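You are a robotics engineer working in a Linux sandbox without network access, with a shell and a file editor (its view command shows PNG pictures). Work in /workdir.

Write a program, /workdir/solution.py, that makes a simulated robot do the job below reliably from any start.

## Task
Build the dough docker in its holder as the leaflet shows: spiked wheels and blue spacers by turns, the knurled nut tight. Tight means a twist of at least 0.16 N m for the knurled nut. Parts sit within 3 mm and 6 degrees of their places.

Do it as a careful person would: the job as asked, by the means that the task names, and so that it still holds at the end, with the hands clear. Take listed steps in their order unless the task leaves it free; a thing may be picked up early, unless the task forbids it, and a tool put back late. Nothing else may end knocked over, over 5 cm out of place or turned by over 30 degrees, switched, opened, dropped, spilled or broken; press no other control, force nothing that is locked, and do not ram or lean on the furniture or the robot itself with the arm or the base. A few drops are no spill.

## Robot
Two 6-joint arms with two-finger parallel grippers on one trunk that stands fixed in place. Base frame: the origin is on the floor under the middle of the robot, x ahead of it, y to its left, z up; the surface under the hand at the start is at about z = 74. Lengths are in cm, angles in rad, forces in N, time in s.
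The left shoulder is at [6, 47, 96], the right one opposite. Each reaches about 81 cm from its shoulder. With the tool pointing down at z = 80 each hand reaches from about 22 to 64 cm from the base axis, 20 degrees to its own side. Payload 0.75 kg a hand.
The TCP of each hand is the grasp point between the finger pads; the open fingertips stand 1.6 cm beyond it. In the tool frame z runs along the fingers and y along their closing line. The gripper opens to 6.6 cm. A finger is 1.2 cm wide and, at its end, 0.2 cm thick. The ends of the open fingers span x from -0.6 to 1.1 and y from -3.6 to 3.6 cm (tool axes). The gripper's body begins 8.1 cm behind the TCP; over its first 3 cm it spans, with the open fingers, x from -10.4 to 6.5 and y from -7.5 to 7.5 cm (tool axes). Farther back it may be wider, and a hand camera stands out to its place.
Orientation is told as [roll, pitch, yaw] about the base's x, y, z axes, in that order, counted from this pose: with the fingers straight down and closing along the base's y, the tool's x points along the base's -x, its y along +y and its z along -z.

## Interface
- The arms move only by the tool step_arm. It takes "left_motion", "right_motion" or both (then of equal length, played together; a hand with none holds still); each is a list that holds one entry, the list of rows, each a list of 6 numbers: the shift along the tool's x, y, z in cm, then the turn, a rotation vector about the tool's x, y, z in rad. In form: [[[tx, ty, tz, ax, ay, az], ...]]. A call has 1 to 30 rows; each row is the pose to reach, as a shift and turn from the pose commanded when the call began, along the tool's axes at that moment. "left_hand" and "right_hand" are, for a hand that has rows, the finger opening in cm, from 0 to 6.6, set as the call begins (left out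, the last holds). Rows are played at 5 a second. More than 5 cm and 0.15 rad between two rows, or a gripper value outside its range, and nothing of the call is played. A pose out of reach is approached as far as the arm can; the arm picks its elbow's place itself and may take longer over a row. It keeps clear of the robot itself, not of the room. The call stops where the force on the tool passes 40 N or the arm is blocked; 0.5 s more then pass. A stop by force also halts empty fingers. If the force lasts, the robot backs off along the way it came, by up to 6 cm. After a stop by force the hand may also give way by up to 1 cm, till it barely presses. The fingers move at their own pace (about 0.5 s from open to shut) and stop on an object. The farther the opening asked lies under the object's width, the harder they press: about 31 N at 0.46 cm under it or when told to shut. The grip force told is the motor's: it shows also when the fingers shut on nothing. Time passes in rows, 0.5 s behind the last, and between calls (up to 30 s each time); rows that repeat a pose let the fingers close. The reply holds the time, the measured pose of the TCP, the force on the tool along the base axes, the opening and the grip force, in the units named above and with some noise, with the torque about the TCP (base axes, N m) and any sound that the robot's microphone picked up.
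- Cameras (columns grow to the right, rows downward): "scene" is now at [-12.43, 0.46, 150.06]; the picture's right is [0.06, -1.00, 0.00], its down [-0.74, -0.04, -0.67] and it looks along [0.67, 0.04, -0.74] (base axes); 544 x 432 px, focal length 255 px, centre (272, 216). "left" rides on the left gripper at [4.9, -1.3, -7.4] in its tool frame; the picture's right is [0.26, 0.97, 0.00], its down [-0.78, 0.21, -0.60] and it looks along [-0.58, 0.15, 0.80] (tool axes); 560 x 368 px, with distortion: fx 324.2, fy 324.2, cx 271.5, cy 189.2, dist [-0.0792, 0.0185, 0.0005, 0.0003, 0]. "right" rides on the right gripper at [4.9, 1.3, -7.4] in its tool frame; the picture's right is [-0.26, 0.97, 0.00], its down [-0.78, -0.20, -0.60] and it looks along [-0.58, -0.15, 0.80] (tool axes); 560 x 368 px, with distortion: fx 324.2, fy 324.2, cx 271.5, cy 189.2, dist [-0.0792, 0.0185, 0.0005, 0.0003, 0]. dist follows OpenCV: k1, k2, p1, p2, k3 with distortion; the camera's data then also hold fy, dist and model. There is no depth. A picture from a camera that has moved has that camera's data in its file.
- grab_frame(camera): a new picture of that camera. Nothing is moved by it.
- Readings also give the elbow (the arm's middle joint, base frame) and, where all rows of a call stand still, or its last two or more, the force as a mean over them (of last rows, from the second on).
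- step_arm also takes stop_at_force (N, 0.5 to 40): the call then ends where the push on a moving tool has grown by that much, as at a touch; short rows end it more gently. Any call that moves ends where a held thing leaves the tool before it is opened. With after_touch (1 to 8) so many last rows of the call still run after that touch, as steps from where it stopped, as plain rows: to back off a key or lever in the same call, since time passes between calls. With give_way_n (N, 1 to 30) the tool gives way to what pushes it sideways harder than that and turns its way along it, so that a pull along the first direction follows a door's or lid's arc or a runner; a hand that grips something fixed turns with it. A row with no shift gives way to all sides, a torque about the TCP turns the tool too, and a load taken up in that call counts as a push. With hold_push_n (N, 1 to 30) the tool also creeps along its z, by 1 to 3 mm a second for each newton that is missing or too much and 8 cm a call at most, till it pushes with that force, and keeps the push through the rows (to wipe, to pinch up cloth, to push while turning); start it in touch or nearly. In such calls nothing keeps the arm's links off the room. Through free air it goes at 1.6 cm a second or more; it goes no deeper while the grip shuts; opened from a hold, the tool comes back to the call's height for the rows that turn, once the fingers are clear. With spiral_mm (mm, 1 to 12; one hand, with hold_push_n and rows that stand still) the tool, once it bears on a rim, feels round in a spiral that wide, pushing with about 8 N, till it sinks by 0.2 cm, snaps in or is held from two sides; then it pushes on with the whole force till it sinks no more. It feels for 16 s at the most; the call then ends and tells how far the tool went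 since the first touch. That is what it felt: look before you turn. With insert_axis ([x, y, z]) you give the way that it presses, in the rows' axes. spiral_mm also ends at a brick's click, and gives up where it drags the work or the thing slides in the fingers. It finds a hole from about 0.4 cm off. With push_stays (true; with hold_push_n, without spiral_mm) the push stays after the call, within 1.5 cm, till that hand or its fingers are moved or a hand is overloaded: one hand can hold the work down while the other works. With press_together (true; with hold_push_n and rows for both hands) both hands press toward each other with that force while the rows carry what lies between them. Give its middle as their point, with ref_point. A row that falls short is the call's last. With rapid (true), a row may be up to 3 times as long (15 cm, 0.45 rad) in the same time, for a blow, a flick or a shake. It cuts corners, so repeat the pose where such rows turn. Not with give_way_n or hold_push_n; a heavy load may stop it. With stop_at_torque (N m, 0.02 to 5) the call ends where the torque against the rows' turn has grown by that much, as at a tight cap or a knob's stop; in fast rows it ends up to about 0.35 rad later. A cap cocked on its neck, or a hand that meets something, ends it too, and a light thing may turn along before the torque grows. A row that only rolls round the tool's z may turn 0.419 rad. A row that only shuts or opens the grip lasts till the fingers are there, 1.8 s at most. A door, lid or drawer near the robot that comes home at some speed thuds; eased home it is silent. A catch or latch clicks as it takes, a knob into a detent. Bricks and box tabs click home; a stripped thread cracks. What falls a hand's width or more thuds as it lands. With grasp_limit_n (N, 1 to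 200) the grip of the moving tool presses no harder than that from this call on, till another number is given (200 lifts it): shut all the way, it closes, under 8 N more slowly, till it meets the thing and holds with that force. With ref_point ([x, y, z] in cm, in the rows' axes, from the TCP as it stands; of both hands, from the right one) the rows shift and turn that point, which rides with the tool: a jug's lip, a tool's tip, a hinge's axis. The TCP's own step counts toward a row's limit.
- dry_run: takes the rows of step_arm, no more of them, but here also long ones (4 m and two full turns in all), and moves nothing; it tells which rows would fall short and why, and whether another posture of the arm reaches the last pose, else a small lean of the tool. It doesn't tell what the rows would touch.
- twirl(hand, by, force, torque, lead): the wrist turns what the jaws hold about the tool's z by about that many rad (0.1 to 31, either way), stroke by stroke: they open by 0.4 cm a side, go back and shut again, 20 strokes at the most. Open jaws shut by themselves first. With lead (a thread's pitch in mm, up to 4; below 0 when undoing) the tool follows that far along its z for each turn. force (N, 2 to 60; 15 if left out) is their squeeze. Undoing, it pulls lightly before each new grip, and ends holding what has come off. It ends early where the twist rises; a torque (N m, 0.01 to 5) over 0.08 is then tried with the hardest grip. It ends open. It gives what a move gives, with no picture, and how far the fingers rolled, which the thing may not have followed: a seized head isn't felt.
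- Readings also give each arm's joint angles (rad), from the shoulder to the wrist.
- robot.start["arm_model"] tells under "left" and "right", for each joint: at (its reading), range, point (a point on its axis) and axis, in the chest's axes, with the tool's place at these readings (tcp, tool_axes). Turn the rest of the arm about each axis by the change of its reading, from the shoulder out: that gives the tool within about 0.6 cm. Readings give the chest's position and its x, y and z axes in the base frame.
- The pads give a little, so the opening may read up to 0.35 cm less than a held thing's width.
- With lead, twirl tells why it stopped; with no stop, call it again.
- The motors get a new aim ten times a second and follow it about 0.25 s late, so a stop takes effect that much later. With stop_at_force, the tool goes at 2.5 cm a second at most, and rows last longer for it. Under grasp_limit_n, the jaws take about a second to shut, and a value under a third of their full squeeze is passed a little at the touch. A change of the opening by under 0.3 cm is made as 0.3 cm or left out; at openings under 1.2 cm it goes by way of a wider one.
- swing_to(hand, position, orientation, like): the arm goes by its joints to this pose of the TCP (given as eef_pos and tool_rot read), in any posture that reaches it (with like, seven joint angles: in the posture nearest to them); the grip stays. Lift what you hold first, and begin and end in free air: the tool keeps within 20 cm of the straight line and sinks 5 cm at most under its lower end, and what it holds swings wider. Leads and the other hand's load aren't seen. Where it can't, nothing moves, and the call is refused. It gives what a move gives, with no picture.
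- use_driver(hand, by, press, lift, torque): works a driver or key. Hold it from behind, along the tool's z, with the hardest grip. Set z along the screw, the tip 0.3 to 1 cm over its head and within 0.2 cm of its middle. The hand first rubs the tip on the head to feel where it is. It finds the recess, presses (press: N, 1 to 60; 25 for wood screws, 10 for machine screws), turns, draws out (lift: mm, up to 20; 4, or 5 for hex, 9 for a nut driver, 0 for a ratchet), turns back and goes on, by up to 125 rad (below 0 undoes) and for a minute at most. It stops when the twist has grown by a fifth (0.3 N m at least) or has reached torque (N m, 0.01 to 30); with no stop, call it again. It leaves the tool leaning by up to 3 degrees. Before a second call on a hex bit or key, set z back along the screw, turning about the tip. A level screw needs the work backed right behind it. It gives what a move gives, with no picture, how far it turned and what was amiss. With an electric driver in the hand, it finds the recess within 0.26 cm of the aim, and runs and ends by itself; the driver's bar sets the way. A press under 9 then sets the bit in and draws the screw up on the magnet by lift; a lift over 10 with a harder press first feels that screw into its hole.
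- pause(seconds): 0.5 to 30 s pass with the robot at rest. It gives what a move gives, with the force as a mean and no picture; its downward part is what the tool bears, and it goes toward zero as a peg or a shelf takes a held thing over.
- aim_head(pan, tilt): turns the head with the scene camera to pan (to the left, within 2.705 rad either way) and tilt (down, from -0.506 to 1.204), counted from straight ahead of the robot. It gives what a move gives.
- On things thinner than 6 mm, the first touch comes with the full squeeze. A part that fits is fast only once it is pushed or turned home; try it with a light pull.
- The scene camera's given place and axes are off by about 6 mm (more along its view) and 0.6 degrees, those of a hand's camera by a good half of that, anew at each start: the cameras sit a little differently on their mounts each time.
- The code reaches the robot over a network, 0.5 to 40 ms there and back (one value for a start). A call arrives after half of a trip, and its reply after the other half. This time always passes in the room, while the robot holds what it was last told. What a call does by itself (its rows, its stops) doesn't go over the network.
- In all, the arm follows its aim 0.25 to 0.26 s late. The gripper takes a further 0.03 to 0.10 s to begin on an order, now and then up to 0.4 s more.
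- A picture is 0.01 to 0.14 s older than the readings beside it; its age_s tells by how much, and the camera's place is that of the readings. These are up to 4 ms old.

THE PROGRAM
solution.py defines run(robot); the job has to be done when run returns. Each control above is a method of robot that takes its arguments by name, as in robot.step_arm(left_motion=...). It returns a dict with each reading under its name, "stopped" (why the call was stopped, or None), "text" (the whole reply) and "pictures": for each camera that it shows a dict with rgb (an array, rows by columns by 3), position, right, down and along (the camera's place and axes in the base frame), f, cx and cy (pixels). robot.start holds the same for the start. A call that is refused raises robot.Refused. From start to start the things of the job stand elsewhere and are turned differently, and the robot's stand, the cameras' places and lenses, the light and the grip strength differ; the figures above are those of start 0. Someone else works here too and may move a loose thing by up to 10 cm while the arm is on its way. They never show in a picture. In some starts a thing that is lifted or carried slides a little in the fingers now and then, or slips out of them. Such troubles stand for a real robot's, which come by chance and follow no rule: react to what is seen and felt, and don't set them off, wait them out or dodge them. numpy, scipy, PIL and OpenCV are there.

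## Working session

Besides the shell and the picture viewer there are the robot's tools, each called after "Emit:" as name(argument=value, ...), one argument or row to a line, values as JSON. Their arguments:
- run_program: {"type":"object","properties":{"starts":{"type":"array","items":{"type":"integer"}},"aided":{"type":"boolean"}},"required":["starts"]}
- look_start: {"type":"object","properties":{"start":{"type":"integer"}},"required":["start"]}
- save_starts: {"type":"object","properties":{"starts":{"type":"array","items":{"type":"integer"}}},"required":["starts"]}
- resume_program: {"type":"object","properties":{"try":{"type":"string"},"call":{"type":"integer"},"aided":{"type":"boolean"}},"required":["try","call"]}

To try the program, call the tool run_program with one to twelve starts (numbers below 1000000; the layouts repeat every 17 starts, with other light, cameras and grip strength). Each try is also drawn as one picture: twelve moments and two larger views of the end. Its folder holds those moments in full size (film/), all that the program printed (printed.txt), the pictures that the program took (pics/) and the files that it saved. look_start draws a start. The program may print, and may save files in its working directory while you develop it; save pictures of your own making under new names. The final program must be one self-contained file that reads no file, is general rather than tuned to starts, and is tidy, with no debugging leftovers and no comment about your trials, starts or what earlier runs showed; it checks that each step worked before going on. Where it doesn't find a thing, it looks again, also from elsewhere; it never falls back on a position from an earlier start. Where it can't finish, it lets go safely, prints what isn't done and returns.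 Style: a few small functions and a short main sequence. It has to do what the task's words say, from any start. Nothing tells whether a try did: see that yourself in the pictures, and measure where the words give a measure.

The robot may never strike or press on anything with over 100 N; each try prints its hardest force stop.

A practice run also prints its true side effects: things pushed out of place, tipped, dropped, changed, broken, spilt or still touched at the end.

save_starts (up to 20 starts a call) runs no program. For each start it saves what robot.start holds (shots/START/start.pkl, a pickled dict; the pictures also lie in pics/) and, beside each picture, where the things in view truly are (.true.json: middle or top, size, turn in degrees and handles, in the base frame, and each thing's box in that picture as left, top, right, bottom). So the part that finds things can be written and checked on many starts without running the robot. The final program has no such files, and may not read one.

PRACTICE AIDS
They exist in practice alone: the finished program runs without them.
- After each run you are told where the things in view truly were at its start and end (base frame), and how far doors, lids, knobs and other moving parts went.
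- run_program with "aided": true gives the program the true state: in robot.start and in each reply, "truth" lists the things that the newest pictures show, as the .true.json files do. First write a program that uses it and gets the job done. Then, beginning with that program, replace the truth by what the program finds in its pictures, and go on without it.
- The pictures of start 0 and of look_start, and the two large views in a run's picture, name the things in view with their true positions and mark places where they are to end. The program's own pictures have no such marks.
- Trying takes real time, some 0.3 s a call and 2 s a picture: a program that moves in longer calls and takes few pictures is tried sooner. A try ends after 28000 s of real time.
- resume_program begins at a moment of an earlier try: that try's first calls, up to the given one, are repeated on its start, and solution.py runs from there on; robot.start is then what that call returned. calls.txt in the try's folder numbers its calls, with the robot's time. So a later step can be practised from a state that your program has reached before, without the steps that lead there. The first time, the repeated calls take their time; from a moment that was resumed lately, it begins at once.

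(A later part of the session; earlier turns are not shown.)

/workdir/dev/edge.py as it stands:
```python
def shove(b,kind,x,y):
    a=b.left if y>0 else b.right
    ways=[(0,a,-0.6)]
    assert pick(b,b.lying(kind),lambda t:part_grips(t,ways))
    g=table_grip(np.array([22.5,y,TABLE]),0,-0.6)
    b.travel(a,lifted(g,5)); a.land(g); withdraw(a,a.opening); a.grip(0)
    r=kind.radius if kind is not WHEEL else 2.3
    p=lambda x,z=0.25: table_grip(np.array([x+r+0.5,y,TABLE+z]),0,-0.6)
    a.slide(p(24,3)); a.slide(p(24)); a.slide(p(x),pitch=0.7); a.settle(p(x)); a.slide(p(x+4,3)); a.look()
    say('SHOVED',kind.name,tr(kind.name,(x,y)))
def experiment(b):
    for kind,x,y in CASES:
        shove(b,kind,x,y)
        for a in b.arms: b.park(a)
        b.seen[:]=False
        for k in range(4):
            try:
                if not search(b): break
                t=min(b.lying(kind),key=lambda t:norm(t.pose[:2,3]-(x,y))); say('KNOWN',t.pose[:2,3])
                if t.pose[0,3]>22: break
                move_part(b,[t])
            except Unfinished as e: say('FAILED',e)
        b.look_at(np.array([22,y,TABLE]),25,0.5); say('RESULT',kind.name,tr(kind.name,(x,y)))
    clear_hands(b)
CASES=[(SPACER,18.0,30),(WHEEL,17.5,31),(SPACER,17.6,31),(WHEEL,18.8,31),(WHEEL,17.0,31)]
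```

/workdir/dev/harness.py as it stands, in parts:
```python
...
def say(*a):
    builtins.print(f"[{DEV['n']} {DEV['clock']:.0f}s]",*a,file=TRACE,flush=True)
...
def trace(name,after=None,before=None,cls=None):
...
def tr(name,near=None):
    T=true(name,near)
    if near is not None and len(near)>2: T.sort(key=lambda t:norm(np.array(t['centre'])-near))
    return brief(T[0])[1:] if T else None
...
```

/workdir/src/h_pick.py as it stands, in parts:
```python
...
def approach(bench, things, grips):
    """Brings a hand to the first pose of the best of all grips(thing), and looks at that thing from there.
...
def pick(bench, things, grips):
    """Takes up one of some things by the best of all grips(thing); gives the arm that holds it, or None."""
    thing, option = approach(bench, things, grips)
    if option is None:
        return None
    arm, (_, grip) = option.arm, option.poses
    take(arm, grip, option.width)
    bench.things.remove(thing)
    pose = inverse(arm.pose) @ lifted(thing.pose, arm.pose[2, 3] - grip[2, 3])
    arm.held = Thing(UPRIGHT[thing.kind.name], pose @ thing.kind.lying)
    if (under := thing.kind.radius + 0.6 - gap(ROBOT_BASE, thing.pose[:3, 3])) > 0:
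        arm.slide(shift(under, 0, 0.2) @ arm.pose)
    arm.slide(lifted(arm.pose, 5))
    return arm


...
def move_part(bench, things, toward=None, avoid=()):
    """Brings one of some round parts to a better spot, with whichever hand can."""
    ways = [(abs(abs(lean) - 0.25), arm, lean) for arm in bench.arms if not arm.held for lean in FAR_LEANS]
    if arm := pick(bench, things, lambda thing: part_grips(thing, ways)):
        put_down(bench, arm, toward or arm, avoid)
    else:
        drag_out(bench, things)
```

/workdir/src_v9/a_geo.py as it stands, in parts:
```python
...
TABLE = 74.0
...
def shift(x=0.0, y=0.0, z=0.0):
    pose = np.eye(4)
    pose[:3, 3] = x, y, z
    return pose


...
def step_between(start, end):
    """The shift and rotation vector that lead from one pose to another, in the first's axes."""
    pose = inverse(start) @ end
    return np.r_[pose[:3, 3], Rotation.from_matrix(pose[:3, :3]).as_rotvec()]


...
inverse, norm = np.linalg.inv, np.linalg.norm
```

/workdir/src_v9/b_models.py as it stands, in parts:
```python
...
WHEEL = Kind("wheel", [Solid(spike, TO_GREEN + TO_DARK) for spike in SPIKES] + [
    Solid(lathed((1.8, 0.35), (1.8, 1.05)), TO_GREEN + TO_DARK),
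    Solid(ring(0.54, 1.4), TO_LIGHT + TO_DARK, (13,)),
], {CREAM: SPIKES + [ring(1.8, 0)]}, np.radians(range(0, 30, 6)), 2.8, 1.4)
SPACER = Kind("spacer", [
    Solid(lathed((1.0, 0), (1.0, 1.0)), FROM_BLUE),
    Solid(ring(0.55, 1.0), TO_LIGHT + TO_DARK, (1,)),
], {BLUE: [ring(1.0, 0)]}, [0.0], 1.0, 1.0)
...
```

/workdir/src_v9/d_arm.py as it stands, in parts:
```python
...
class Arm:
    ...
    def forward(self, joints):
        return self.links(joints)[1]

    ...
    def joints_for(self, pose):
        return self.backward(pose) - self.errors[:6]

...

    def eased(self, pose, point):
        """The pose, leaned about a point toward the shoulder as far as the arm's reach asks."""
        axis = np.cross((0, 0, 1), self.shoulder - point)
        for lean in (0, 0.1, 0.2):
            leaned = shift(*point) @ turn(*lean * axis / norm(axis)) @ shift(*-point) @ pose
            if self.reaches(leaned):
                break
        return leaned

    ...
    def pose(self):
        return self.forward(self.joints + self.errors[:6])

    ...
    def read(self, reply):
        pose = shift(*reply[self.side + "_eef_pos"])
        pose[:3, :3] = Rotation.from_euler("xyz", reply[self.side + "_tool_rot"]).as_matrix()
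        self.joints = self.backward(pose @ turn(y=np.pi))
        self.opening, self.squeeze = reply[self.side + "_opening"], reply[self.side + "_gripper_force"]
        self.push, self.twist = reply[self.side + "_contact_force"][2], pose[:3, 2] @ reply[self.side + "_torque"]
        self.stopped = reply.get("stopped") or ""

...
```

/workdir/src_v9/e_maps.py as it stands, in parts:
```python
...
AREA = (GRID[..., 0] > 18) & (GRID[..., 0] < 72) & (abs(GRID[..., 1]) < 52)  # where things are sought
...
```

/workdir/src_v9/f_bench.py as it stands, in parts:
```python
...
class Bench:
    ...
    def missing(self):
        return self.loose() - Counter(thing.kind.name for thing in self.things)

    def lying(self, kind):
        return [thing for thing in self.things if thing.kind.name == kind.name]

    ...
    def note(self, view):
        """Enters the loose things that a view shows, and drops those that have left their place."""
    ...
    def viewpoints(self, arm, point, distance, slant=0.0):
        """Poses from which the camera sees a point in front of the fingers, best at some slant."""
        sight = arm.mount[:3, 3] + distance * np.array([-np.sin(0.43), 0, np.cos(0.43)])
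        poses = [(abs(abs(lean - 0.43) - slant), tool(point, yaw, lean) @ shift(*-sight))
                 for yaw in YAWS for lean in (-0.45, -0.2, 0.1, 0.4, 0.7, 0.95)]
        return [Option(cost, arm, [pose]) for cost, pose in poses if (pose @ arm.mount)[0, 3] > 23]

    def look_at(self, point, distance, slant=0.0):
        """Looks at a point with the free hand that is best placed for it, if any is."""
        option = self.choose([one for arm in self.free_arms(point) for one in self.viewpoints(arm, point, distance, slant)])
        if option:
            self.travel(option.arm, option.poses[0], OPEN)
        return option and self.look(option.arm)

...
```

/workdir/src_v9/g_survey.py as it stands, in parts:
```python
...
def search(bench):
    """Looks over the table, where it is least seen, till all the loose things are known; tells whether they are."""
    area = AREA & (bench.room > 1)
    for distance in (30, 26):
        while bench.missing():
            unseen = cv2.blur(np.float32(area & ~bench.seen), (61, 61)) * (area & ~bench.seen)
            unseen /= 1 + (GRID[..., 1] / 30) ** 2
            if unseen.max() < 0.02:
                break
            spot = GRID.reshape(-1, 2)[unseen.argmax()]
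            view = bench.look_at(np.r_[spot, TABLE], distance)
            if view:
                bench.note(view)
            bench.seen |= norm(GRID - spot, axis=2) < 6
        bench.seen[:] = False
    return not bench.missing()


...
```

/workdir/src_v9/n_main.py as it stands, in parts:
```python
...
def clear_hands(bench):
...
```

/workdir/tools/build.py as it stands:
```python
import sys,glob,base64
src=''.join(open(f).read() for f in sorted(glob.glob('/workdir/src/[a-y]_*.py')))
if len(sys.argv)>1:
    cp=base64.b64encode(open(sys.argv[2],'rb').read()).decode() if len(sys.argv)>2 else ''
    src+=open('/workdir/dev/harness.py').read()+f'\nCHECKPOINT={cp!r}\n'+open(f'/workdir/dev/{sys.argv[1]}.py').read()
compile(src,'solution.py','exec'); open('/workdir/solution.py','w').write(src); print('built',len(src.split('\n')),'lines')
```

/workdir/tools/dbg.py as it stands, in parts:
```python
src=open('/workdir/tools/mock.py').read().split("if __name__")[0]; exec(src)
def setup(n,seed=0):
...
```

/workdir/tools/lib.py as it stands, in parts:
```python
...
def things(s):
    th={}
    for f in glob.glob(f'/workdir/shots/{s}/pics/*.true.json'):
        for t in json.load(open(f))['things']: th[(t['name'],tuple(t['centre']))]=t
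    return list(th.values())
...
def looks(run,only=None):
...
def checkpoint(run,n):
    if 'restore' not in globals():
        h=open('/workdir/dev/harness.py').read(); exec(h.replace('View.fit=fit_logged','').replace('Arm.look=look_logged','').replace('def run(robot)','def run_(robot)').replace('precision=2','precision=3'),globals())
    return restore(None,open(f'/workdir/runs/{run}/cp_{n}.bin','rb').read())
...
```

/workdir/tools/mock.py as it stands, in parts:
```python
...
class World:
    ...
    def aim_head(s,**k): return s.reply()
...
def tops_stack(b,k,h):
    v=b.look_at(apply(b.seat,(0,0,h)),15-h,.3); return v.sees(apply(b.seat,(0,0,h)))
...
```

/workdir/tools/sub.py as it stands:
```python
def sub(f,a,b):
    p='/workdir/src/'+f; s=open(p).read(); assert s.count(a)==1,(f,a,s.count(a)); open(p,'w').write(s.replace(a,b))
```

View /workdir/v/a.png

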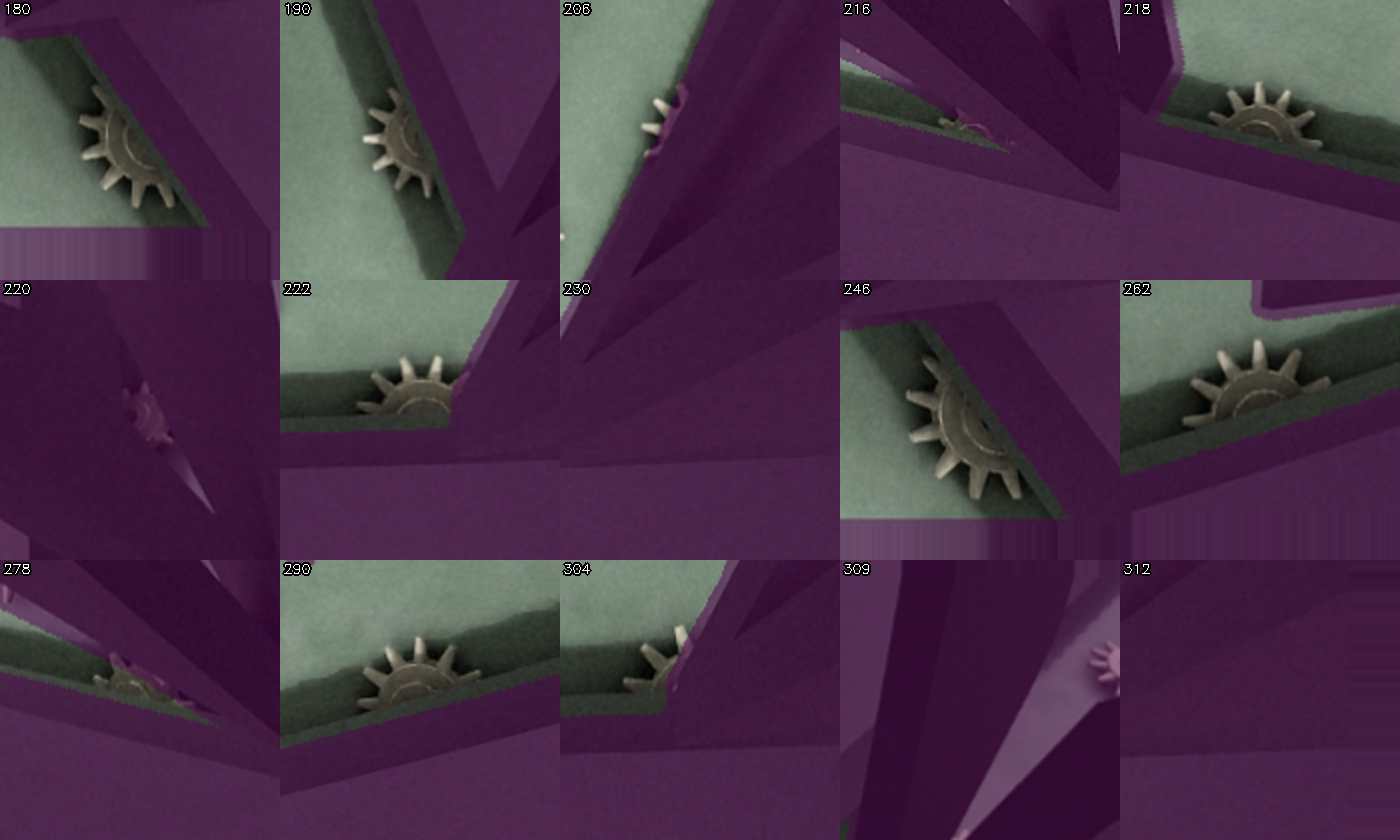

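```bash
cd /workdir; grep -c "robot's body" runs/0[345]*/trace.txt | grep -v ":0"; for r in $(grep -l "robot's body" runs/0[34]*/trace.txt runs/05[12]*/trace.txt); do echo == $r; grep -m3 -B2 -A3 "robot's body" $r | cut -c1-200; done | head -90
```

```text
runs/040_start15/trace.txt:2
runs/040_start19/trace.txt:1
runs/041_start10/trace.txt:1
runs/041_start11/trace.txt:1
runs/042_start35/trace.txt:2
runs/042_start39/trace.txt:1
runs/043_start36/trace.txt:2
runs/045_start53/trace.txt:1
runs/052_start202/trace.txt:5
runs/054_start1004/trace.txt:1
runs/055_start1005/trace.txt:27
runs/056_start1005/trace.txt:7
runs/057_start1005/trace.txt:6
== runs/040_start15/trace.txt
[433 686s] == mark put on wheel 4
[435 690s]   measure left lean 0.64 spacer [22.34 -4.46 73.9 ] moved 0.5 true ([21.6, -4.5, 74.5], 10.0, 0)
[438 693s]   !! step_arm None ["left hand out of reach, approached as far as the arm can: row 2 (row 2: the arm would meet the robot's body; short by 0.8 cm and 0.017 rad)"]
[439 694s]   !! step_arm None ["left hand out of reach, approached as far as the arm can: row 1 (row 1: the arm would meet the robot's body; short by 0.9 cm and 0.017 rad)"]
[439 694s]   land [0.45 0.49 0.91] [-1.2, 1.3, 0.7] [(1.34, 1.0), (0.35, 1.6), (0.0, 1.1)]
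[442 698s] SETBACK the fingers did not get hold @ attempt>thread_part>fetch>pick>take>shut_on
[444 703s]   locate_holder [38.94 -1.99] -104.2 true ([38.3, -2.0, 79.4], -104.0, 0)
== runs/040_start19/trace.txt
[329 441s] == mark put on wheel 5
[332 449s]   measure left lean -0.3 nut [19.34 -4.32 73.91] moved 0.0 true ([18.8, -4.6, 74.7], -10.0, 0)
[335 452s]   !! step_arm None ["left hand out of reach, approached as far as the arm can: row 3 (row 3: the arm would meet the robot's body; short by 0.3 cm and 0.0 rad)"]
[337 454s]   land [-0.1  0.2  0. ] [0.6, 3.1, 4.3] [(2.76, 0.1), (1.96, 1.5), (0.67, 1.3), (-0.01, 10.0)]
[338 456s]   shut_on 2.7 2.54 31.9
[343 462s]   find_tip [38.69  8.73 90.91] off [ 0.04 -0.25 -0.29] score 0.4
== runs/041_start10/trace.txt
[30 66s]   shut_on 2.7 2.53 29.4
[35 76s]   land [ 0.16 -0.08  0.32] [0.7, 0.4, -0.6] [(3.9, -2.5), (4.8, 0.4), (0.01, 3.5), (-0.01, 7.4)]
[37 79s]   !! step_arm None ["right hand out of reach, approached as far as the arm can: row 3 (row 3: the arm would meet the robot's body; short by 0.9 cm and 0.0 rad)"]
[37 79s]   put_down [ 30.59 -26.84]
[37 79s] flipped 0 ([30.2, -26.2, 75.4], -151.0, 90)
[39 81s]   measure right lean -0.89 nut 2 {2: 0.75, 3: 0.26, 14: 0.32} [ 30.23 -26.32  73.99] moved 0.0 true ([30.2, -26.2, 75.4], -151.0, 90)
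== runs/041_start11/trace.txt
[50 104s]   shut_on 2.7 2.54 24.5
[57 115s]   land [-0.02  0.01 -0.24] [-0.1, 3.6, 1.7] [(0.46, 1.1), (0.09, 1.2), (0.0, 4.1), (-0.01, 9.1)]
[59 118s]   !! step_arm None ["right hand out of reach, approached as far as the arm can: row 4 (row 4: the arm would meet the robot's body; short by 1.1 cm and 0.0 rad)"]
[59 118s]   put_down [ 29.62 -10.7 ]
[59 118s] flipped 1 ([30.0, -10.1, 74.7], 162.0, 180)
[61 120s] hover right -0.31 ([30.0, -10.1, 74.7], 162.0, 180)
== runs/042_start35/trace.txt
[840 1450s]   search True {'wheel': 1, 'nut': 1}
[843 1459s]   measure right lean -0.27 wheel 0 {14: 0.79, 2: 0.12} [22.43 12.2  73.77] moved 0.2 true ([22.5, 12.2, 74.7], -28.0, 0)
[847 1464s]   !! step_arm None ["right hand out of reach, approached as far as the arm can: row 1 (row 1: the arm would meet the robot's body; short by 0.3 cm and 0.0 rad)"]
[848 1465s]   !! step_arm None ["right hand out of reach, approached as far as the arm can: row 1 (row 1: the arm would meet the robot's body; short by 0.6 cm and 0.0 rad)"]
[848 1465s]   land [0.11 0.17 0.45] [-1.5, -1.5, 1.1] [(2.16, 0.6), (0.92, 0.1), (0.09, 1.3), (0.01, 0.6)]
[851 1469s] SETBACK the fingers did not get hold @ attempt>thread_part>fetch>pick>take>shut_on
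Traceback (most recent call last):
== runs/042_start39/trace.txt
[392 625s]   shut_on 2.0 1.78 21.0
[399 635s]   land [ 0.03 -0.    0.1 ] [0.8, -2.8, -2.4] [(0.41, 0.9), (0.12, 1.5), (-0.25, 3.6), (-0.25, 4.4)]
[401 638s]   !! step_arm None ["left hand out of reach, approached as far as the arm can: row 4 (row 4: the arm would meet the robot's body; short by 1.3 cm and 0.0 rad)"]
[401 638s]   put_down [30.14  7.19]
[403 641s]   measure left lean 0.48 spacer 0 {2: 0.91, 14: 0.91} [29.94  7.08 73.94] moved 0.2 true ([30.6, 6.9, 74.5], 6.0, 0)
[409 648s]   land [ 0.17 -0.09 -0.  ] [0.8, -0.2, -0.1] [(1.15, 2.0), (0.26, 2.7), (0.02, 3.8), (-0.03, 10.5)]
== runs/043_start36/trace.txt
[418 597s] == mark put on wheel 5
[421 606s]   measure left lean -0.3 nut 0 {3: 0.49, 2: 0.93} [19.3  -4.35 73.91] moved 0.0 true ([18.8, -4.6, 74.7], -10.0, 0)
[424 610s]   !! step_arm None ["left hand out of reach, approached as far as the arm can: row 1 (row 1: the arm would meet the robot's body; short by 0.5 cm and 0.0 rad)"]
[425 610s]   !! step_arm None ["left hand out of reach, approached as far as the arm can: row 1 (row 1: the arm would meet the robot's body; short by 0.9 cm and 0.0 rad)"]
[425 610s]   land [0.45 0.07 1.38] [0.2, -0.6, 1.0] [(1.51, 0.3), (0.11, 0.2), (0.02, 1.6)]
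[428 615s] SETBACK the fingers did not get hold @ attempt>fit_nut>seat>seat_nut>fetch>pick>take>shut_on
[430 620s]   locate_holder [38.65  1.2 ] -89.7 true ([38.0, 1.0, 79.4], -90.0, 0)
== runs/045_start53/trace.txt
[451 666s]   shut_on 2.7 2.52 28.4
[458 678s]   land [ 0.09 -0.04 -0.07] [1.1, -3.8, 0.8] [(0.43, 0.2), (0.04, 0.7), (0.01, 6.2), (0.0, 9.7)]
[460 680s]   !! step_arm None ["left hand out of reach, approached as far as the arm can: row 3 (row 3: the arm would meet the robot's body; short by 0.7 cm and 0.0 rad)"]
[460 680s]   put_down [29.7  15.49]
[462 685s]   measure left lean 0.48 nut 0 {3: 0.59, 2: 1.0, 14: 0.07} [29.93 15.54 74.14] moved 0.2 true ([29.0, 15.2, 74.7], 75.0, 0)
[469 693s]   land [-0.   -0.01 -0.12] [1.9, 0.6, -0.7] [(0.44, 2.0), (0.09, 1.0), (-0.01, 7.6), (-0.02, 19.5)]
== runs/052_start202/trace.txt
[390 630s]   measure left lean 0.44 spacer 0 {2: 0.91, 14: 0.15} [24.8   0.76 73.96] moved 0.4 true ([24.3, 0.5, 74.5], 8.0, 0)
[393 639s]   measure right lean 0.02 spacer 0 {2: 0.92, 14: 0.07} [24.78  0.44 73.89] moved 0.3 true ([24.3, 0.5, 74.5], 8.0, 0)
[397 643s]   !! step_arm None ["right hand out of reach, approached as far as the arm can: row 1 (row 1: the arm would meet the robot's body; short by 0.3 cm and 0.0 rad)"]
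[398 644s]   !! step_arm None ["right hand out of reach, approached as far as the arm can: row 1 (row 1: the arm would meet the robot's body; short by 1.0 cm and 0.017 rad)"]
[399 645s]   land [0.19 0.06 0.16] [1.7, 1.8, -0.5] [(1.75, 0.5), (0.05, 1.2), (0.03, 0.8), (0.02, 0.8)]
[400 647s]   shut_on 2.0 1.77 21.8
[408 658s]   land [ 0.13 -0.01 -0.04] [1.0, 0.6, 0.0] [(0.68, 0.7), (0.23, 1.2), (-0.01, 3.9), (-0.01, 6.8)]
[410 661s]   put_down [24.    0.88]
[413 671s]   measure left lean -0.74 spacer 0 {2: 1.0, 14: 0.35} [24.17  1.02 73.71] moved 0.0 true ([23.6, 1.1, 74.5], 38.0, 0)
[416 674s]   !! step_arm None ["left hand out of reach, approached as far as the arm can: row 2 (row 2: the arm would meet the robot's body; short by 0.6 cm and 0.0 rad)"]
[417 675s]   !! step_arm None ["left hand out of reach, approached as far as the arm can: row 1 (row 1: the arm would meet the robot's body; short by 0.9 cm and 0.0 rad)"]
[418 676s]   !! step_arm None ["left hand out of reach, approached as far as the arm can: row 1 (row 1: the arm would meet the robot's body; short by 0.7 cm and 0.0 rad)"]
[418 676s]   land [0.11 0.78 0.9 ] [-2.0, 2.2, 2.5] [(0.89, 1.7), (0.33, 2.8), (0.0, 2.0), (0.0, 1.7)]
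```

```bash
cd /workdir; cat > /tmp/e.py <<'E'
exec(open('/workdir/tools/sub.py').read())
sub('g_survey.py','''    """Looks over the table, where it is least seen, till all the loose things are known; tells whether they are."""
    area = AREA & (bench.room > 1)
    for distance in (30, 26):
''','''    """Looks over the table where it is least seen, then at a slant, till all loose things are known; tells if they are."""
    area = AREA & (bench.room > 1)
    for distance, slant in ((30, 0), (26, 0.55)):
''')
sub('g_survey.py','view = bench.look_at(np.r_[spot, TABLE], distance)','view = bench.look_at(np.r_[spot, TABLE], distance, slant)')
sub('f_bench.py','if (pose @ arm.mount)[0, 3] > 23]','if (pose @ arm.mount)[0, 3] > 23 + 10 * slant]')
sub('d_arm.py','''    def eased(self, pose, point):''','''    def is_allowed(self, pose):
        """Whether the robot, which keeps clear of its own body, lets the hand go to a pose and a little nearer."""
        aim = shift(-0.5, 0, -0.3) @ self.forward(self.joints_for(pose) - self.sag)
        reply = self.robot.dry_run(**{self.side + "_motion": [[step_between(self.aim, aim).tolist()]]})
        return "robot's body" not in reply["text"]

    def eased(self, pose, point):''')
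sub('h_pick.py','''    thing, option = approach(bench, things, grips)
    if option is None:
        return None
''','''    thing, option = approach(bench, things, grips)
    if option is None or not option.arm.is_allowed(option.poses[1]):
        return None
''')
E
python3 /tmp/e.py; cat > tools/t79.py <<'E'
from lib import *
run='057_start1005'
V=looks(run,{322,246,262,180,218})
for n,v in V.items():
    b=checkpoint('054_start1005',28)
    b.things.remove(min(b.lying(WHEEL),key=lambda t:norm(t.pose[:2,3]-(36,21))))
    b.note(v); print(n,[t.pose[:2,3] for t in b.lying(WHEEL) if t.pose[0,3]<21.5])
E
cd tools; python3 t79.py; sed -n 1,60p mock.py | cut -c1-220; sed -n 120,130p mock.py
```

```text
180 []
218 []
246 []
262 []
322 [array([17.745, 31.071])]
import sys,traceback
exec(open('/workdir/tools/lib.py').read())
np.set_printoptions(precision=1,suppress=True)
LEAF={0:(76.3,11),1:(57.3,8),2:(54.7,4),3:(66.5,-7),4:(73.7,8),5:(54.2,-7),6:(72.2,-10),7:(61.7,0),8:(50,-1),9:(68.2,3),10:(58,-12),11:(66,5),12:(64.7,0),13:(51.5,11),14:(58.2,-5),15:(66.5,-12),16:(68,-10)}
EXTRA={2:[(SPACER,(28.5,18)),(SPACER,(26.4,10.2)),(SPACER,(24.6,-.4)),(SPACER,(23.5,4.6)),(NUT,(18.8,-4.6))],8:[(SPACER,p) for p in ((34.1,-14),(30.1,-8.5),(31.6,-1.2),(25.3,-10.6))]+[(NUT,(21.6,-30.7))],5:[(SPACER,(21.2
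class World:
    class Refused(Exception): pass
    def __init__(s,n,seed=0):
        s.start=start(n); s.rng=rng=np.random.default_rng(seed*100+n); s.things=[]; s.t=0; s.calls=0; s.pics=0; s.on=[]; s.turned=0; s.notes=[]
        s.leaf=Obstacle(shift(LEAF[n][0]+10,LEAF[n][1]),(10,21),0,100)
        for t in things(n):
            c=np.r_[t['centre'][:2],TABLE]; y=np.radians(t['yaw']); k=t['name'].split()[-1]
            if k=='holder': s.holder=Thing(HOLDER,upright(c,y))
            elif k=='frame': s.things.append(Thing(LYING_FRAMES[int(rng.integers(2)) if seed else 0],upright(c,y)))
            elif k!='leaflet': s.things.append(Thing(dict(wheel=WHEEL,spacer=SPACER,nut=NUT)[k],upright(c,y)))
        for k,p in EXTRA.get(n,[]):
            t=Thing(k,upright((*p,TABLE)))
            if not overlaps(t,s.things,0.7): s.things.append(t)
        def okay(t): 
            rest=[o for o in s.things+[s.holder] if o is not t]; P=apply(t.pose,np.vstack([q.corners for q in t.kind.solids]))
            return not overlaps(t,rest,1.5) and not any(overlaps(o,[t],1.5) for o in rest) and P[:,0].min()>18.5 and gap(s.leaf,P).min()>1 and abs(P[:,1]).max()<52
        for kind,cnt in ((SPACER,4),(NUT,1)):
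            while sum(t.kind is kind for t in s.things)<cnt:
                t=Thing(kind,upright((s.holder.pose[0,3]-rng.uniform(10,22),s.holder.pose[1,3]+rng.uniform(-18,12),TABLE)))
                if okay(t): s.things.append(t)
        if seed:
            for t in [s.holder]+list(rng.choice(s.things,2)):
                old=t.pose
                for _ in range(200):
                    t.pose=shift(*rng.uniform(-7,7,2))@old@turn(z=rng.normal(0,.15))
                    if okay(t): break
                else: t.pose=old
        s.state={k:v for k,v in s.start.items() if k!='pictures'}; s.cmd={}; s.at={}; s.held={'left':None,'right':None}
        s.arm={a:Arm(s,a,np.zeros(12)) for a in ('left','right')}
        for a in s.arm: s.cmd[a]=s.arm[a].aim; s.at[a]=s.cmd[a]; s.state[a+'_torque']=[0,0,0]; s.state[a+'_gripper_force']=0
    def reply(s,**k):
        for a,p in s.at.items():
            s.state[a+'_eef_pos']=p[:3,3]; s.state[a+'_tool_rot']=Rotation.from_matrix((p@turn(y=np.pi))[:3,:3]).as_euler('xyz')
        s.calls+=1; return dict(s.state,**dict(dict(stopped=None,text=''),**k))
    def aim_head(s,**k): return s.reply()
    def hand(s,a,o):
        p=s.at[a]; pad=apply(p,(.3,0,.8)); h=s.held[a]
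        s.state[a+'_gripper_force']=0
        if not any(abs(o-w+.75)<.01 for w in (1,2,2.6,2.7,3.6,5.6)):
            s.state[a+'_opening']=o; s.held[a]=None
            if h and h[0] is not s.holder and not s.held['left' if a=='right' else 'right']:
                t=h[0]; seat=s.holder.pose@SEAT
                if norm(t.pose[:2,3]-seat[:2,3])<.5:
                    if t not in s.on: s.on.append(t)
                    if t in s.things: s.things.remove(t)
                elif t.kind.radius: assert t.pose[2,3]<TABLE+.5,'dropped'; s.notes.append('moved '+t.kind.name)
                else:
                    s.notes.append('frame put down'); t.kind=max(LYING_FRAMES,key=lambda K:(t.pose@inverse(K.lying))[2,2]); t.pose=t.pose@inverse(t.kind.lying)
        elif not h:
            s.state[a+'_opening']=o
            for t in s.things+[s.holder]+[x for x in s.on if x.kind is NUT]:
                if t.kind is HOLDER: c=[(apply(t.pose@SOCKET,(0,0,1.8)),3.6)]
                elif t.kind.radius: c=[(apply(t.pose,(0,0,.7)),2*t.kind.radius)]
                else:
                    F=t.pose if t.kind is FRAME else t.pose@t.kind.lying; c=[(apply(F,(9.9,0,HANDLE_Z)),2.6),(apply(F,(0,0,-2.5)),1.)]
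def note2(s,v): note(s,v); s.seen|=norm(GRID-v.pose[:2,3],axis=2)<25
Bench.note=note2
def find_tip(views,guess,reach):
    w=views[0].w; tip=(w.holder.pose@SEAT if w.on else [t for t in w.things if t.kind is FRAME][0].pose)[:3,3]; return tip,float(all(v.sees(tip) for v in views))
Arm.land=lambda s,g,feel=0:s.sink(g)
def tops_stack(b,k,h):
    v=b.look_at(apply(b.seat,(0,0,h)),15-h,.3); return v.sees(apply(b.seat,(0,0,h)))
def sight_frame(b,a):
    v=a.look(); w=b.robot; seat=w.holder.pose@SEAT
    if not v.sees(apply(seat,(0,0,-14.6))): raise Unfinished('socket not in view')
    return inverse(a.pose)@w.held[a.side][0].pose,seat
```

```bash
cd /workdir; python3 - <<'E'
s=open('tools/mock.py').read()
s=s.replace("def tops_stack(b,k,h):\n","def tops_stack(b,k):\n    h=b.stack_top\n").replace("    def aim_head(s,**k): return s.reply()\n","    def aim_head(s,**k): return s.reply()\n    def dry_run(s,**k): return dict(text='')\n")
open('tools/mock.py','w').write(s)
s=open('dev/edge.py').read()
s=s[:s.index('def experiment')]+'''def experiment(b):
    trace('is_allowed',lambda r,a,p:(r,),cls=Arm)
    for kind,x,y in CASES:
        shove(b,kind,x,y)
        b.note(b.look_at(np.array([18,y,TABLE]),26,0.55))
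        for k in range(4):
            try:
                if b.missing(): say('MISSING'); b.note(b.look_at(np.array([18,y,TABLE]),24,0.55))
                t=min(b.lying(kind),key=lambda t:norm(t.pose[:2,3]-(x,y))); say('KNOWN',t.pose[:2,3])
                if t.pose[0,3]>22: break
                move_part(b,[t])
            except Unfinished as e: say('FAILED',e)
        b.look_at(np.array([22,y,TABLE]),25,0.5); say('RESULT',kind.name,tr(kind.name,(x,y)))
    clear_hands(b)
def search(b): return not b.missing()
CASES=[(WHEEL,18.9,31),(SPACER,18.9,-16),(WHEEL,17.8,30),(SPACER,18.5,-22),(SPACER,19.4,12)]
'''
open('dev/edge.py','w').write(s)
E
python3 tools/build.py edge runs/054_start1005/cp_28.bin
```

```text
built 1959 lines
```

Emit:
resume_program(
  try="054_start1005",
  call=28,
  aided=true,
)

```text
start 1005: the program ran to its end; ended at 516 s after 335 calls; force stops 0; side effects: none; picture: runs/058_start1005/film.png
truly, at the start (base frame, cm): docker holder middle [38.0, 1.0, 79.4], turned -90.0 degrees; docker frame middle [38.9, -25.7, 75.3], turned -72.0 degrees; spiked wheel middle [22.1, 18.2, 74.7], turned -170.0 degrees; wheel spacer middle [28.5, 18.0, 74.5], turned -95.0 degrees; spiked wheel middle [22.9, 39.4, 74.7], turned 151.0 degrees; wheel spacer middle [26.4, 10.2, 74.5], turned -72.0 degrees; spiked wheel middle [35.4, 20.7, 74.7], turned 63.0 degrees; wheel spacer middle [24.6, -0.4, 74.5], turned 15.0 degrees; spiked wheel middle [53.1, 35.1, 74.7], turned -101.0 degrees; wheel spacer middle [23.5, 4.6, 74.5], turned -17.0 degrees; spiked wheel middle [48.3, 15.5, 74.7], turned -60.0 degrees; leaflet middle [66.0, 4.4, 87.3], turned -98.0 degrees
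truly, at the end (base frame, cm): docker holder middle [38.0, 1.0, 79.4], turned -90.0 degrees; docker frame middle [38.9, -25.8, 75.3], turned -67.0 degrees; spiked wheel middle [22.1, 18.2, 74.7], turned -170.0 degrees; wheel spacer middle [28.5, 18.0, 74.5], turned -95.0 degrees; spiked wheel middle [22.9, 39.4, 74.7], turned 151.0 degrees; wheel spacer middle [29.4, -16.8, 74.5], turned -10.0 degrees; spiked wheel middle [35.4, 20.7, 74.7], turned 63.0 degrees; wheel spacer middle [23.6, 7.7, 74.5], turned -36.0 degrees; wheel spacer middle [23.9, -26.0, 74.5], turned 41.0 degrees; knurled nut middle [18.8, -4.6, 74.7], turned -10.0 degrees
setbacks 0
```

```bash
cd /workdir; cat runs/058_start1005/trace.txt | grep -v -E "shut_on|settle" | cut -c1-200
```

```text
[30 67s]   measure left lean -0.6 wheel 0 {14: 0.85, 2: 0} [49.23 15.74 74.15] moved 0.2 true ([48.3, 15.5, 74.7], -60.0, 0)
[31 67s]   is_allowed True
[37 74s]   land [0.21 0.   0.02] [1.4, -1.2, 0.0] [(1.31, 1.4), (0.21, 1.7), (0.04, 0.6), (-0.01, 5.2)]
[44 89s]   land [-0.01  0.    0.17] [-0.1, -0.6, -1.4] [(5.02, -1.9), (0.27, 0.8), (0.04, 1.1), (-0.11, 8.9)]
[53 101s] SHOVED wheel ([18.2, 31.0, 74.7], 104.0, 0)
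[55 103s] KNOWN [19.02 31.06]
[57 105s]   measure left lean -0.59 wheel 0 {14: 0.93, 2: 0.3} [19.13 31.08 74.1 ] moved 0.0 true ([18.2, 31.0, 74.7], 104.0, 0)
[58 105s]   is_allowed False
[60 108s]   measure left lean -0.6 wheel 0 {14: 0.94, 2: 0.28} [19.14 31.08 74.08] moved 0.0 true ([18.2, 31.0, 74.7], 104.0, 0)
[62 111s]   !! step_arm None ["left hand out of reach, approached as far as the arm can: row 3 (row 3: the arm would meet the robot's body; short by 0.6 cm and 0.0 rad)"]
[63 112s]   !! step_arm None ["left hand out of reach, approached as far as the arm can: row 1 (row 1: the arm would meet the robot's body; short by 0.6 cm and 0.017 rad)"]
[64 113s]   !! step_arm None ["left hand out of reach, approached as far as the arm can: row 1 (row 1: the arm would meet the robot's body; short by 0.5 cm and 0.0 rad)"]
[64 113s]   land [0.27 0.05 0.75] [0.6, 0.2, 1.2] [(0.63, 0.9), (0.01, 1.1), (0.01, 1.3)]
[65 115s]     sink -0.29 [-0.53  0.07 -0.29] [-2.4, 0.7, 1.3] 
[68 118s]   search True {'wheel': 5, 'spacer': 4, 'nut': 1, 'frame': 1}
[68 118s] KNOWN [19.07 31.06]
[70 120s]   measure left lean -0.59 wheel 0 {14: 0.9, 2: 0.21} [19.16 31.09 74.12] moved 0.0 true ([18.2, 31.0, 74.7], 104.0, 0)
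[71 120s]   is_allowed False
[73 123s]   measure left lean -0.61 wheel 0 {14: 0.93, 2: 0.28} [19.14 31.08 74.09] moved 0.0 true ([18.2, 31.0, 74.7], 104.0, 0)
[75 127s]   !! step_arm None ["left hand out of reach, approached as far as the arm can: row 3 (row 3: the arm would meet the robot's body; short by 0.4 cm and 0.0 rad)"]
[76 128s]   !! step_arm None ["left hand out of reach, approached as far as the arm can: row 1 (row 1: the arm would meet the robot's body; short by 0.7 cm and 0.017 rad)"]
[77 128s]   !! step_arm None ["left hand out of reach, approached as far as the arm can: row 1 (row 1: the arm would meet the robot's body; short by 0.5 cm and 0.0 rad)"]
[77 128s]   land [ 0.3  -0.04  0.67] [0.9, 0.6, 1.7] [(0.76, 1.8), (0.01, 1.5), (0.0, 1.5)]
[78 131s]     sink -0.27 [-0.65  0.03 -0.27] [-1.1, 1.5, 0.8] 
[81 134s]   search True {'wheel': 5, 'spacer': 4, 'nut': 1, 'frame': 1}
[81 134s] KNOWN [19.08 31.05]
[83 136s]   measure left lean -0.59 wheel 0 {14: 0.87, 2: 0.34} [19.12 31.07 74.11] moved 0.0 true ([18.2, 31.0, 74.7], 104.0, 0)
[84 136s]   is_allowed False
[86 139s]   measure left lean -0.61 wheel 0 {14: 0.94, 2: 0.24} [19.14 31.06 74.09] moved 0.0 true ([18.2, 31.0, 74.7], 104.0, 0)
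[88 143s]   !! step_arm None ["left hand out of reach, approached as far as the arm can: row 3 (row 3: the arm would meet the robot's body; short by 0.3 cm and 0.0 rad)"]
[89 143s]   !! step_arm None ["left hand out of reach, approached as far as the arm can: row 1 (row 1: the arm would meet the robot's body; short by 0.8 cm and 0.017 rad)"]
[90 144s]   !! step_arm None ["left hand out of reach, approached as far as the arm can: row 1 (row 1: the arm would meet the robot's body; short by 0.5 cm and 0.0 rad)"]
[90 144s]   land [0.32 0.08 0.45] [0.4, 0.0, 1.3] [(0.99, 2.0), (0.01, 0.3), (0.0, 0.7)]
[91 146s]     sink -0.38 [-0.59  0.06 -0.38] [-0.9, 0.5, 1.3] 
[94 150s]   search True {'wheel': 5, 'spacer': 4, 'nut': 1, 'frame': 1}
[94 150s] KNOWN [19.05 31.04]
[96 152s]   measure left lean -0.59 wheel 0 {14: 0.96, 2: 0.25} [19.11 31.09 74.09] moved 0.0 true ([18.2, 31.0, 74.7], 104.0, 0)
[97 152s]   is_allowed False
[99 155s]   measure left lean -0.61 wheel 0 {14: 0.91, 2: 0.48} [19.14 31.09 74.07] moved 0.0 true ([18.2, 31.0, 74.7], 104.0, 0)
[101 158s]   !! step_arm None ["left hand out of reach, approached as far as the arm can: row 3 (row 3: the arm would meet the robot's body; short by 0.5 cm and 0.0 rad)"]
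[102 159s]   !! step_arm None ["left hand out of reach, approached as far as the arm can: row 1 (row 1: the arm would meet the robot's body; short by 0.9 cm and 0.017 rad)"]
[103 160s]   !! step_arm None ["left hand out of reach, approached as far as the arm can: row 1 (row 1: the arm would meet the robot's body; short by 0.5 cm and 0.0 rad)"]
[103 160s]   land [0.3  0.06 0.58] [2.0, 0.3, 1.5] [(0.95, 1.5), (0.01, 1.1), (0.0, 2.0)]
[104 162s]     sink -0.28 [-0.58  0.02 -0.28] [-2.5, 1.2, 1.6] 
[107 165s]   search True {'wheel': 5, 'spacer': 4, 'nut': 1, 'frame': 1}
[109 167s] RESULT wheel ([18.2, 31.0, 74.7], 104.0, 0)
[112 176s]   measure right lean -0.58 spacer 0 {2: 0.99, 14: 0.61} [27.23 10.41 74.19] moved 0.0 true ([26.4, 10.2, 74.5], -72.0, 0)
[113 176s]   is_allowed True
[119 183s]   land [0.04 0.03 0.03] [0.5, 2.2, -1.0] [(1.28, 1.2), (0.19, 1.6), (0.02, 2.4), (0.01, 5.3)]
[127 195s]   land [ 0.06  0.02 -0.09] [2.2, 1.6, -0.5] [(0.53, 1.2), (0.1, 0.7), (0.0, 3.5), (-0.01, 9.4)]
[136 206s] SHOVED spacer ([18.2, -15.7, 74.5], 14.0, 0)
[138 208s] KNOWN [ 18.85 -15.62]
[140 210s]   measure right lean -0.58 spacer 0 {2: 0.91} [ 18.66 -15.58  73.86] moved 0.0 true ([18.2, -15.7, 74.5], 14.0, 0)
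[141 210s]   is_allowed False
[143 213s]   measure right lean -0.6 spacer 0 {2: 0.92} [ 18.59 -15.61  73.84] moved 0.0 true ([18.2, -15.7, 74.5], 14.0, 0)
[148 220s]   land [0.03 0.01 0.04] [1.9, 2.1, 2.4] [(1.25, 1.5), (0.22, 0.3), (0.01, 3.4), (-0.02, 10.0)]
[149 222s]     sink -0.11 [-0.21 -0.12 -0.11] [-2.6, -2.3, 1.3] 
[152 226s]   search True {'wheel': 5, 'spacer': 4, 'frame': 1, 'nut': 1}
[152 226s] KNOWN [ 19.3  -15.58]
[154 229s]   measure right lean -0.59 spacer 0 {2: 0.97, 14: 0} [ 19.18 -15.74  73.87] moved 0.0 true ([18.7, -15.8, 74.5], 15.0, 0)
[155 229s]   is_allowed False
[157 231s]   measure right lean -0.61 spacer 0 {2: 0.95} [ 19.13 -15.74  73.82] moved 0.0 true ([18.7, -15.8, 74.5], 15.0, 0)
[162 238s]   land [ 0.1  -0.05  0.02] [0.3, 0.1, -0.1] [(1.71, -2.3), (0.48, 1.7), (0.12, 2.5), (-0.02, 7.0)]
[163 241s]     sink 0.16 [-0.11 -0.14  0.16] [-1.9, -2.6, 1.4] 
[166 244s]   search True {'wheel': 5, 'spacer': 4, 'frame': 1, 'nut': 1}
[166 244s] KNOWN [ 19.28 -15.67]
[168 247s]   measure right lean -0.6 spacer 0 {2: 0.96, 14: 0.21} [ 19.11 -15.79  73.84] moved 0.0 true ([18.6, -15.9, 74.5], 15.0, 0)
[169 247s]   is_allowed False
[171 250s]   measure right lean -0.3 spacer 0 {2: 0.99} [ 19.11 -15.71  73.89] moved 0.0 true ([18.6, -15.9, 74.5], 15.0, 0)
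[176 257s]   land [-0.02 -0.09 -0.01] [1.3, 0.6, 1.6] [(1.75, 0.7), (0.3, 1.0), (0.0, 1.8), (-0.01, 10.1)]
[177 259s]     sink -0.19 [-0.25 -0.29 -0.19] [-1.7, -1.5, 1.1] 
[180 263s]   search True {'wheel': 5, 'spacer': 4, 'frame': 1, 'nut': 1}
[180 263s] KNOWN [ 19.34 -15.59]
[182 266s]   measure right lean -0.6 spacer 0 {2: 0.96, 14: 0.21} [ 19.16 -15.67  73.86] moved 0.0 true ([18.7, -15.8, 74.5], 15.0, 0)
[183 266s]   is_allowed True
[189 272s]   land [-0.02 -0.1   0.09] [1.5, 2.2, 1.0] [(1.21, 1.0), (0.28, 0.6), (0.0, 3.8), (0.0, 9.4)]
[192 276s]   !! step_arm None ["right hand out of reach, approached as far as the arm can: row 1 (row 1: the arm would meet the robot's body; short by 0.5 cm and 0.0 rad)"]
[199 285s]   land [-0.1   0.17 -0.14] [2.2, 1.2, -2.7] [(0.32, 1.6), (0.1, 0.7), (-0.08, 4.9), (-0.08, 9.0)]
[201 288s]   put_down [ 30.13 -16.79]
[203 290s] RESULT spacer ([29.4, -16.8, 74.5], -10.0, 0)
[206 297s]   measure left lean -0.59 wheel 0 {14: 0.86, 2: 0, 8: 0} [54.16 35.52 74.12] moved 0.3 true ([53.1, 35.1, 74.7], -101.0, 0)
[207 297s]   is_allowed True
[214 305s]   land [-0.1   0.05 -0.04] [-0.7, 0.1, -1.4] [(0.27, 1.3), (0.05, 0.8), (-0.03, 6.5), (-0.04, 10.5)]
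[219 314s]   land [-0.05  0.1   0.6 ] [0.5, 0.0, -0.4] [(-0.4, -0.4), (4.33, -2.1), (4.53, -1.4), (-0.01, 6.7)]
[228 326s] SHOVED wheel ([17.7, 28.3, 75.0], -152.0, 15)
[230 328s] MISSING
[232 330s] KNOWN [19.09 31.04]
[234 332s] FAILED the wheel is not where it was
[234 332s] MISSING
[236 338s] KNOWN [18.75 28.25]
[238 340s] FAILED the wheel is not where it was
[238 340s] MISSING
[240 346s] KNOWN [18.5  28.25]
[242 349s]   measure left lean -0.3 wheel 0 {14: 0.92, 2: 0.33} [18.44 28.48 74.34] moved 0.0 true ([17.7, 28.3, 75.0], -152.0, 15)
[248 359s]   land [-0.02  0.02 -0.45] [0.8, 0.4, 1.3] [(0.67, 0.1), (0.39, 0.8), (0.15, 1.1), (0.01, 10.1)]
[249 361s]     sink -0.16 [-0.23  0.12 -0.16] [-2.6, 0.7, 0.4] 
[252 364s]   search False {'spacer': 4, 'frame': 1, 'nut': 1, 'wheel': 4}
[252 364s] MISSING
[254 366s] KNOWN [18.75 28.25]
[256 369s]   measure left lean -0.3 wheel 0 {14: 0.93, 2: 0.2} [18.58 28.54 74.29] moved 0.0 true ([17.9, 28.4, 74.9], -155.0, 14)
[262 379s]   land [-0.04  0.06 -0.37] [0.8, 2.4, 1.3] [(0.72, 1.4), (0.36, 1.2), (0.09, 1.5), (-0.02, 10.7)]
[263 382s]     sink -0.03 [-0.39  0.07 -0.03] [-2.0, 1.1, 1.3] 
[266 384s]   search False {'spacer': 4, 'frame': 1, 'nut': 1, 'wheel': 4}
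[268 387s] RESULT wheel ([17.9, 28.4, 74.9], -156.0, 14)
[271 396s]   measure right lean -0.57 spacer 0 {2: 1.0, 14: 0.79} [24.31  4.76 74.18] moved 0.0 true ([23.5, 4.6, 74.5], -17.0, 0)
[272 396s]   is_allowed True
[279 404s]   land [ 0.12  0.1  -0.02] [1.7, 2.7, -0.3] [(0.21, 1.4), (0.0, 2.7), (-0.01, 7.7), (-0.01, 10.0)]
[287 415s]   land [-0.02  0.06 -0.12] [0.3, 0.7, -1.5] [(0.76, 2.3), (0.51, 0.8), (0.1, 1.4), (-0.01, 2.6)]
[296 427s] SHOVED spacer ([19.2, -23.4, 74.5], 54.0, 0)
[298 428s] KNOWN [ 19.91 -23.22]
[300 430s]   measure right lean -0.29 spacer 0 {2: 0.97} [ 19.72 -23.19  73.91] moved 0.2 true ([19.2, -23.4, 74.5], 54.0, 0)
[301 430s]   is_allowed False
[303 434s]   measure right lean -0.31 spacer 0 {2: 0.99} [ 19.69 -23.2   73.88] moved 0.2 true ([19.2, -23.4, 74.5], 54.0, 0)
[309 441s]   land [-0.05 -0.16 -0.31] [-0.2, -2.8, 4.3] [(0.52, 1.3), (0.18, 1.5), (0.0, 6.0), (-0.01, 13.4)]
[310 444s]     sink 0.26 [-0.6   0.44  0.26] [-6.2, -0.1, 15.3] 
[313 447s]   search True {'frame': 1, 'spacer': 4, 'wheel': 5, 'nut': 1}
[313 447s] KNOWN [ 24.57 -25.76]
[315 449s] RESULT spacer ([23.9, -26.0, 74.5], 41.0, 0)
[318 458s]   measure left lean -0.6 spacer 0 {2: 1.0, 14: 0.2} [25.61 -0.47 74.27] moved 0.0 true ([24.6, -0.4, 74.5], 15.0, 0)
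[319 458s]   is_allowed True
[325 465s]   land [0.02 0.08 0.09] [0.7, -0.7, -2.0] [(1.22, 1.2), (0.26, 1.3), (-0.01, 1.0), (-0.03, 5.8)]
[332 475s]   land [ 0.07 -0.15  0.23] [2.4, -2.1, -0.1] [(4.8, 1.0), (0.03, 1.5), (0.01, 6.1), (0.0, 10.5)]
[343 488s] SHOVED spacer ([19.1, 10.7, 74.5], -36.0, 0)
[345 490s] KNOWN [19.81 10.72]
[347 492s]   measure left lean -0.29 spacer 0 {2: 0.95} [19.8  10.75 74.03] moved 0.0 true ([19.1, 10.7, 74.5], -36.0, 0)
[348 492s]   is_allowed False
[350 495s]   measure left lean -0.32 spacer 0 {2: 0.98} [19.84 10.68 74.08] moved 0.1 true ([19.1, 10.7, 74.5], -36.0, 0)
[356 503s]   land [-0.13  0.05 -0.06] [-0.9, 1.2, 0.9] [(0.33, 1.3), (-0.02, 4.5), (-0.02, 6.9), (-0.01, 13.5)]
[357 505s]     sink 0.22 [-0.57 -0.06  0.22] [-4.2, 4.4, 9.3] 
[360 508s]   search True {'frame': 1, 'spacer': 4, 'wheel': 5, 'nut': 1}
[360 508s] KNOWN [24.52  7.8 ]
[362 510s] RESULT spacer ([23.6, 7.7, 74.5], -36.0, 0)
[363 516s] end; real 462 cpu 74
```

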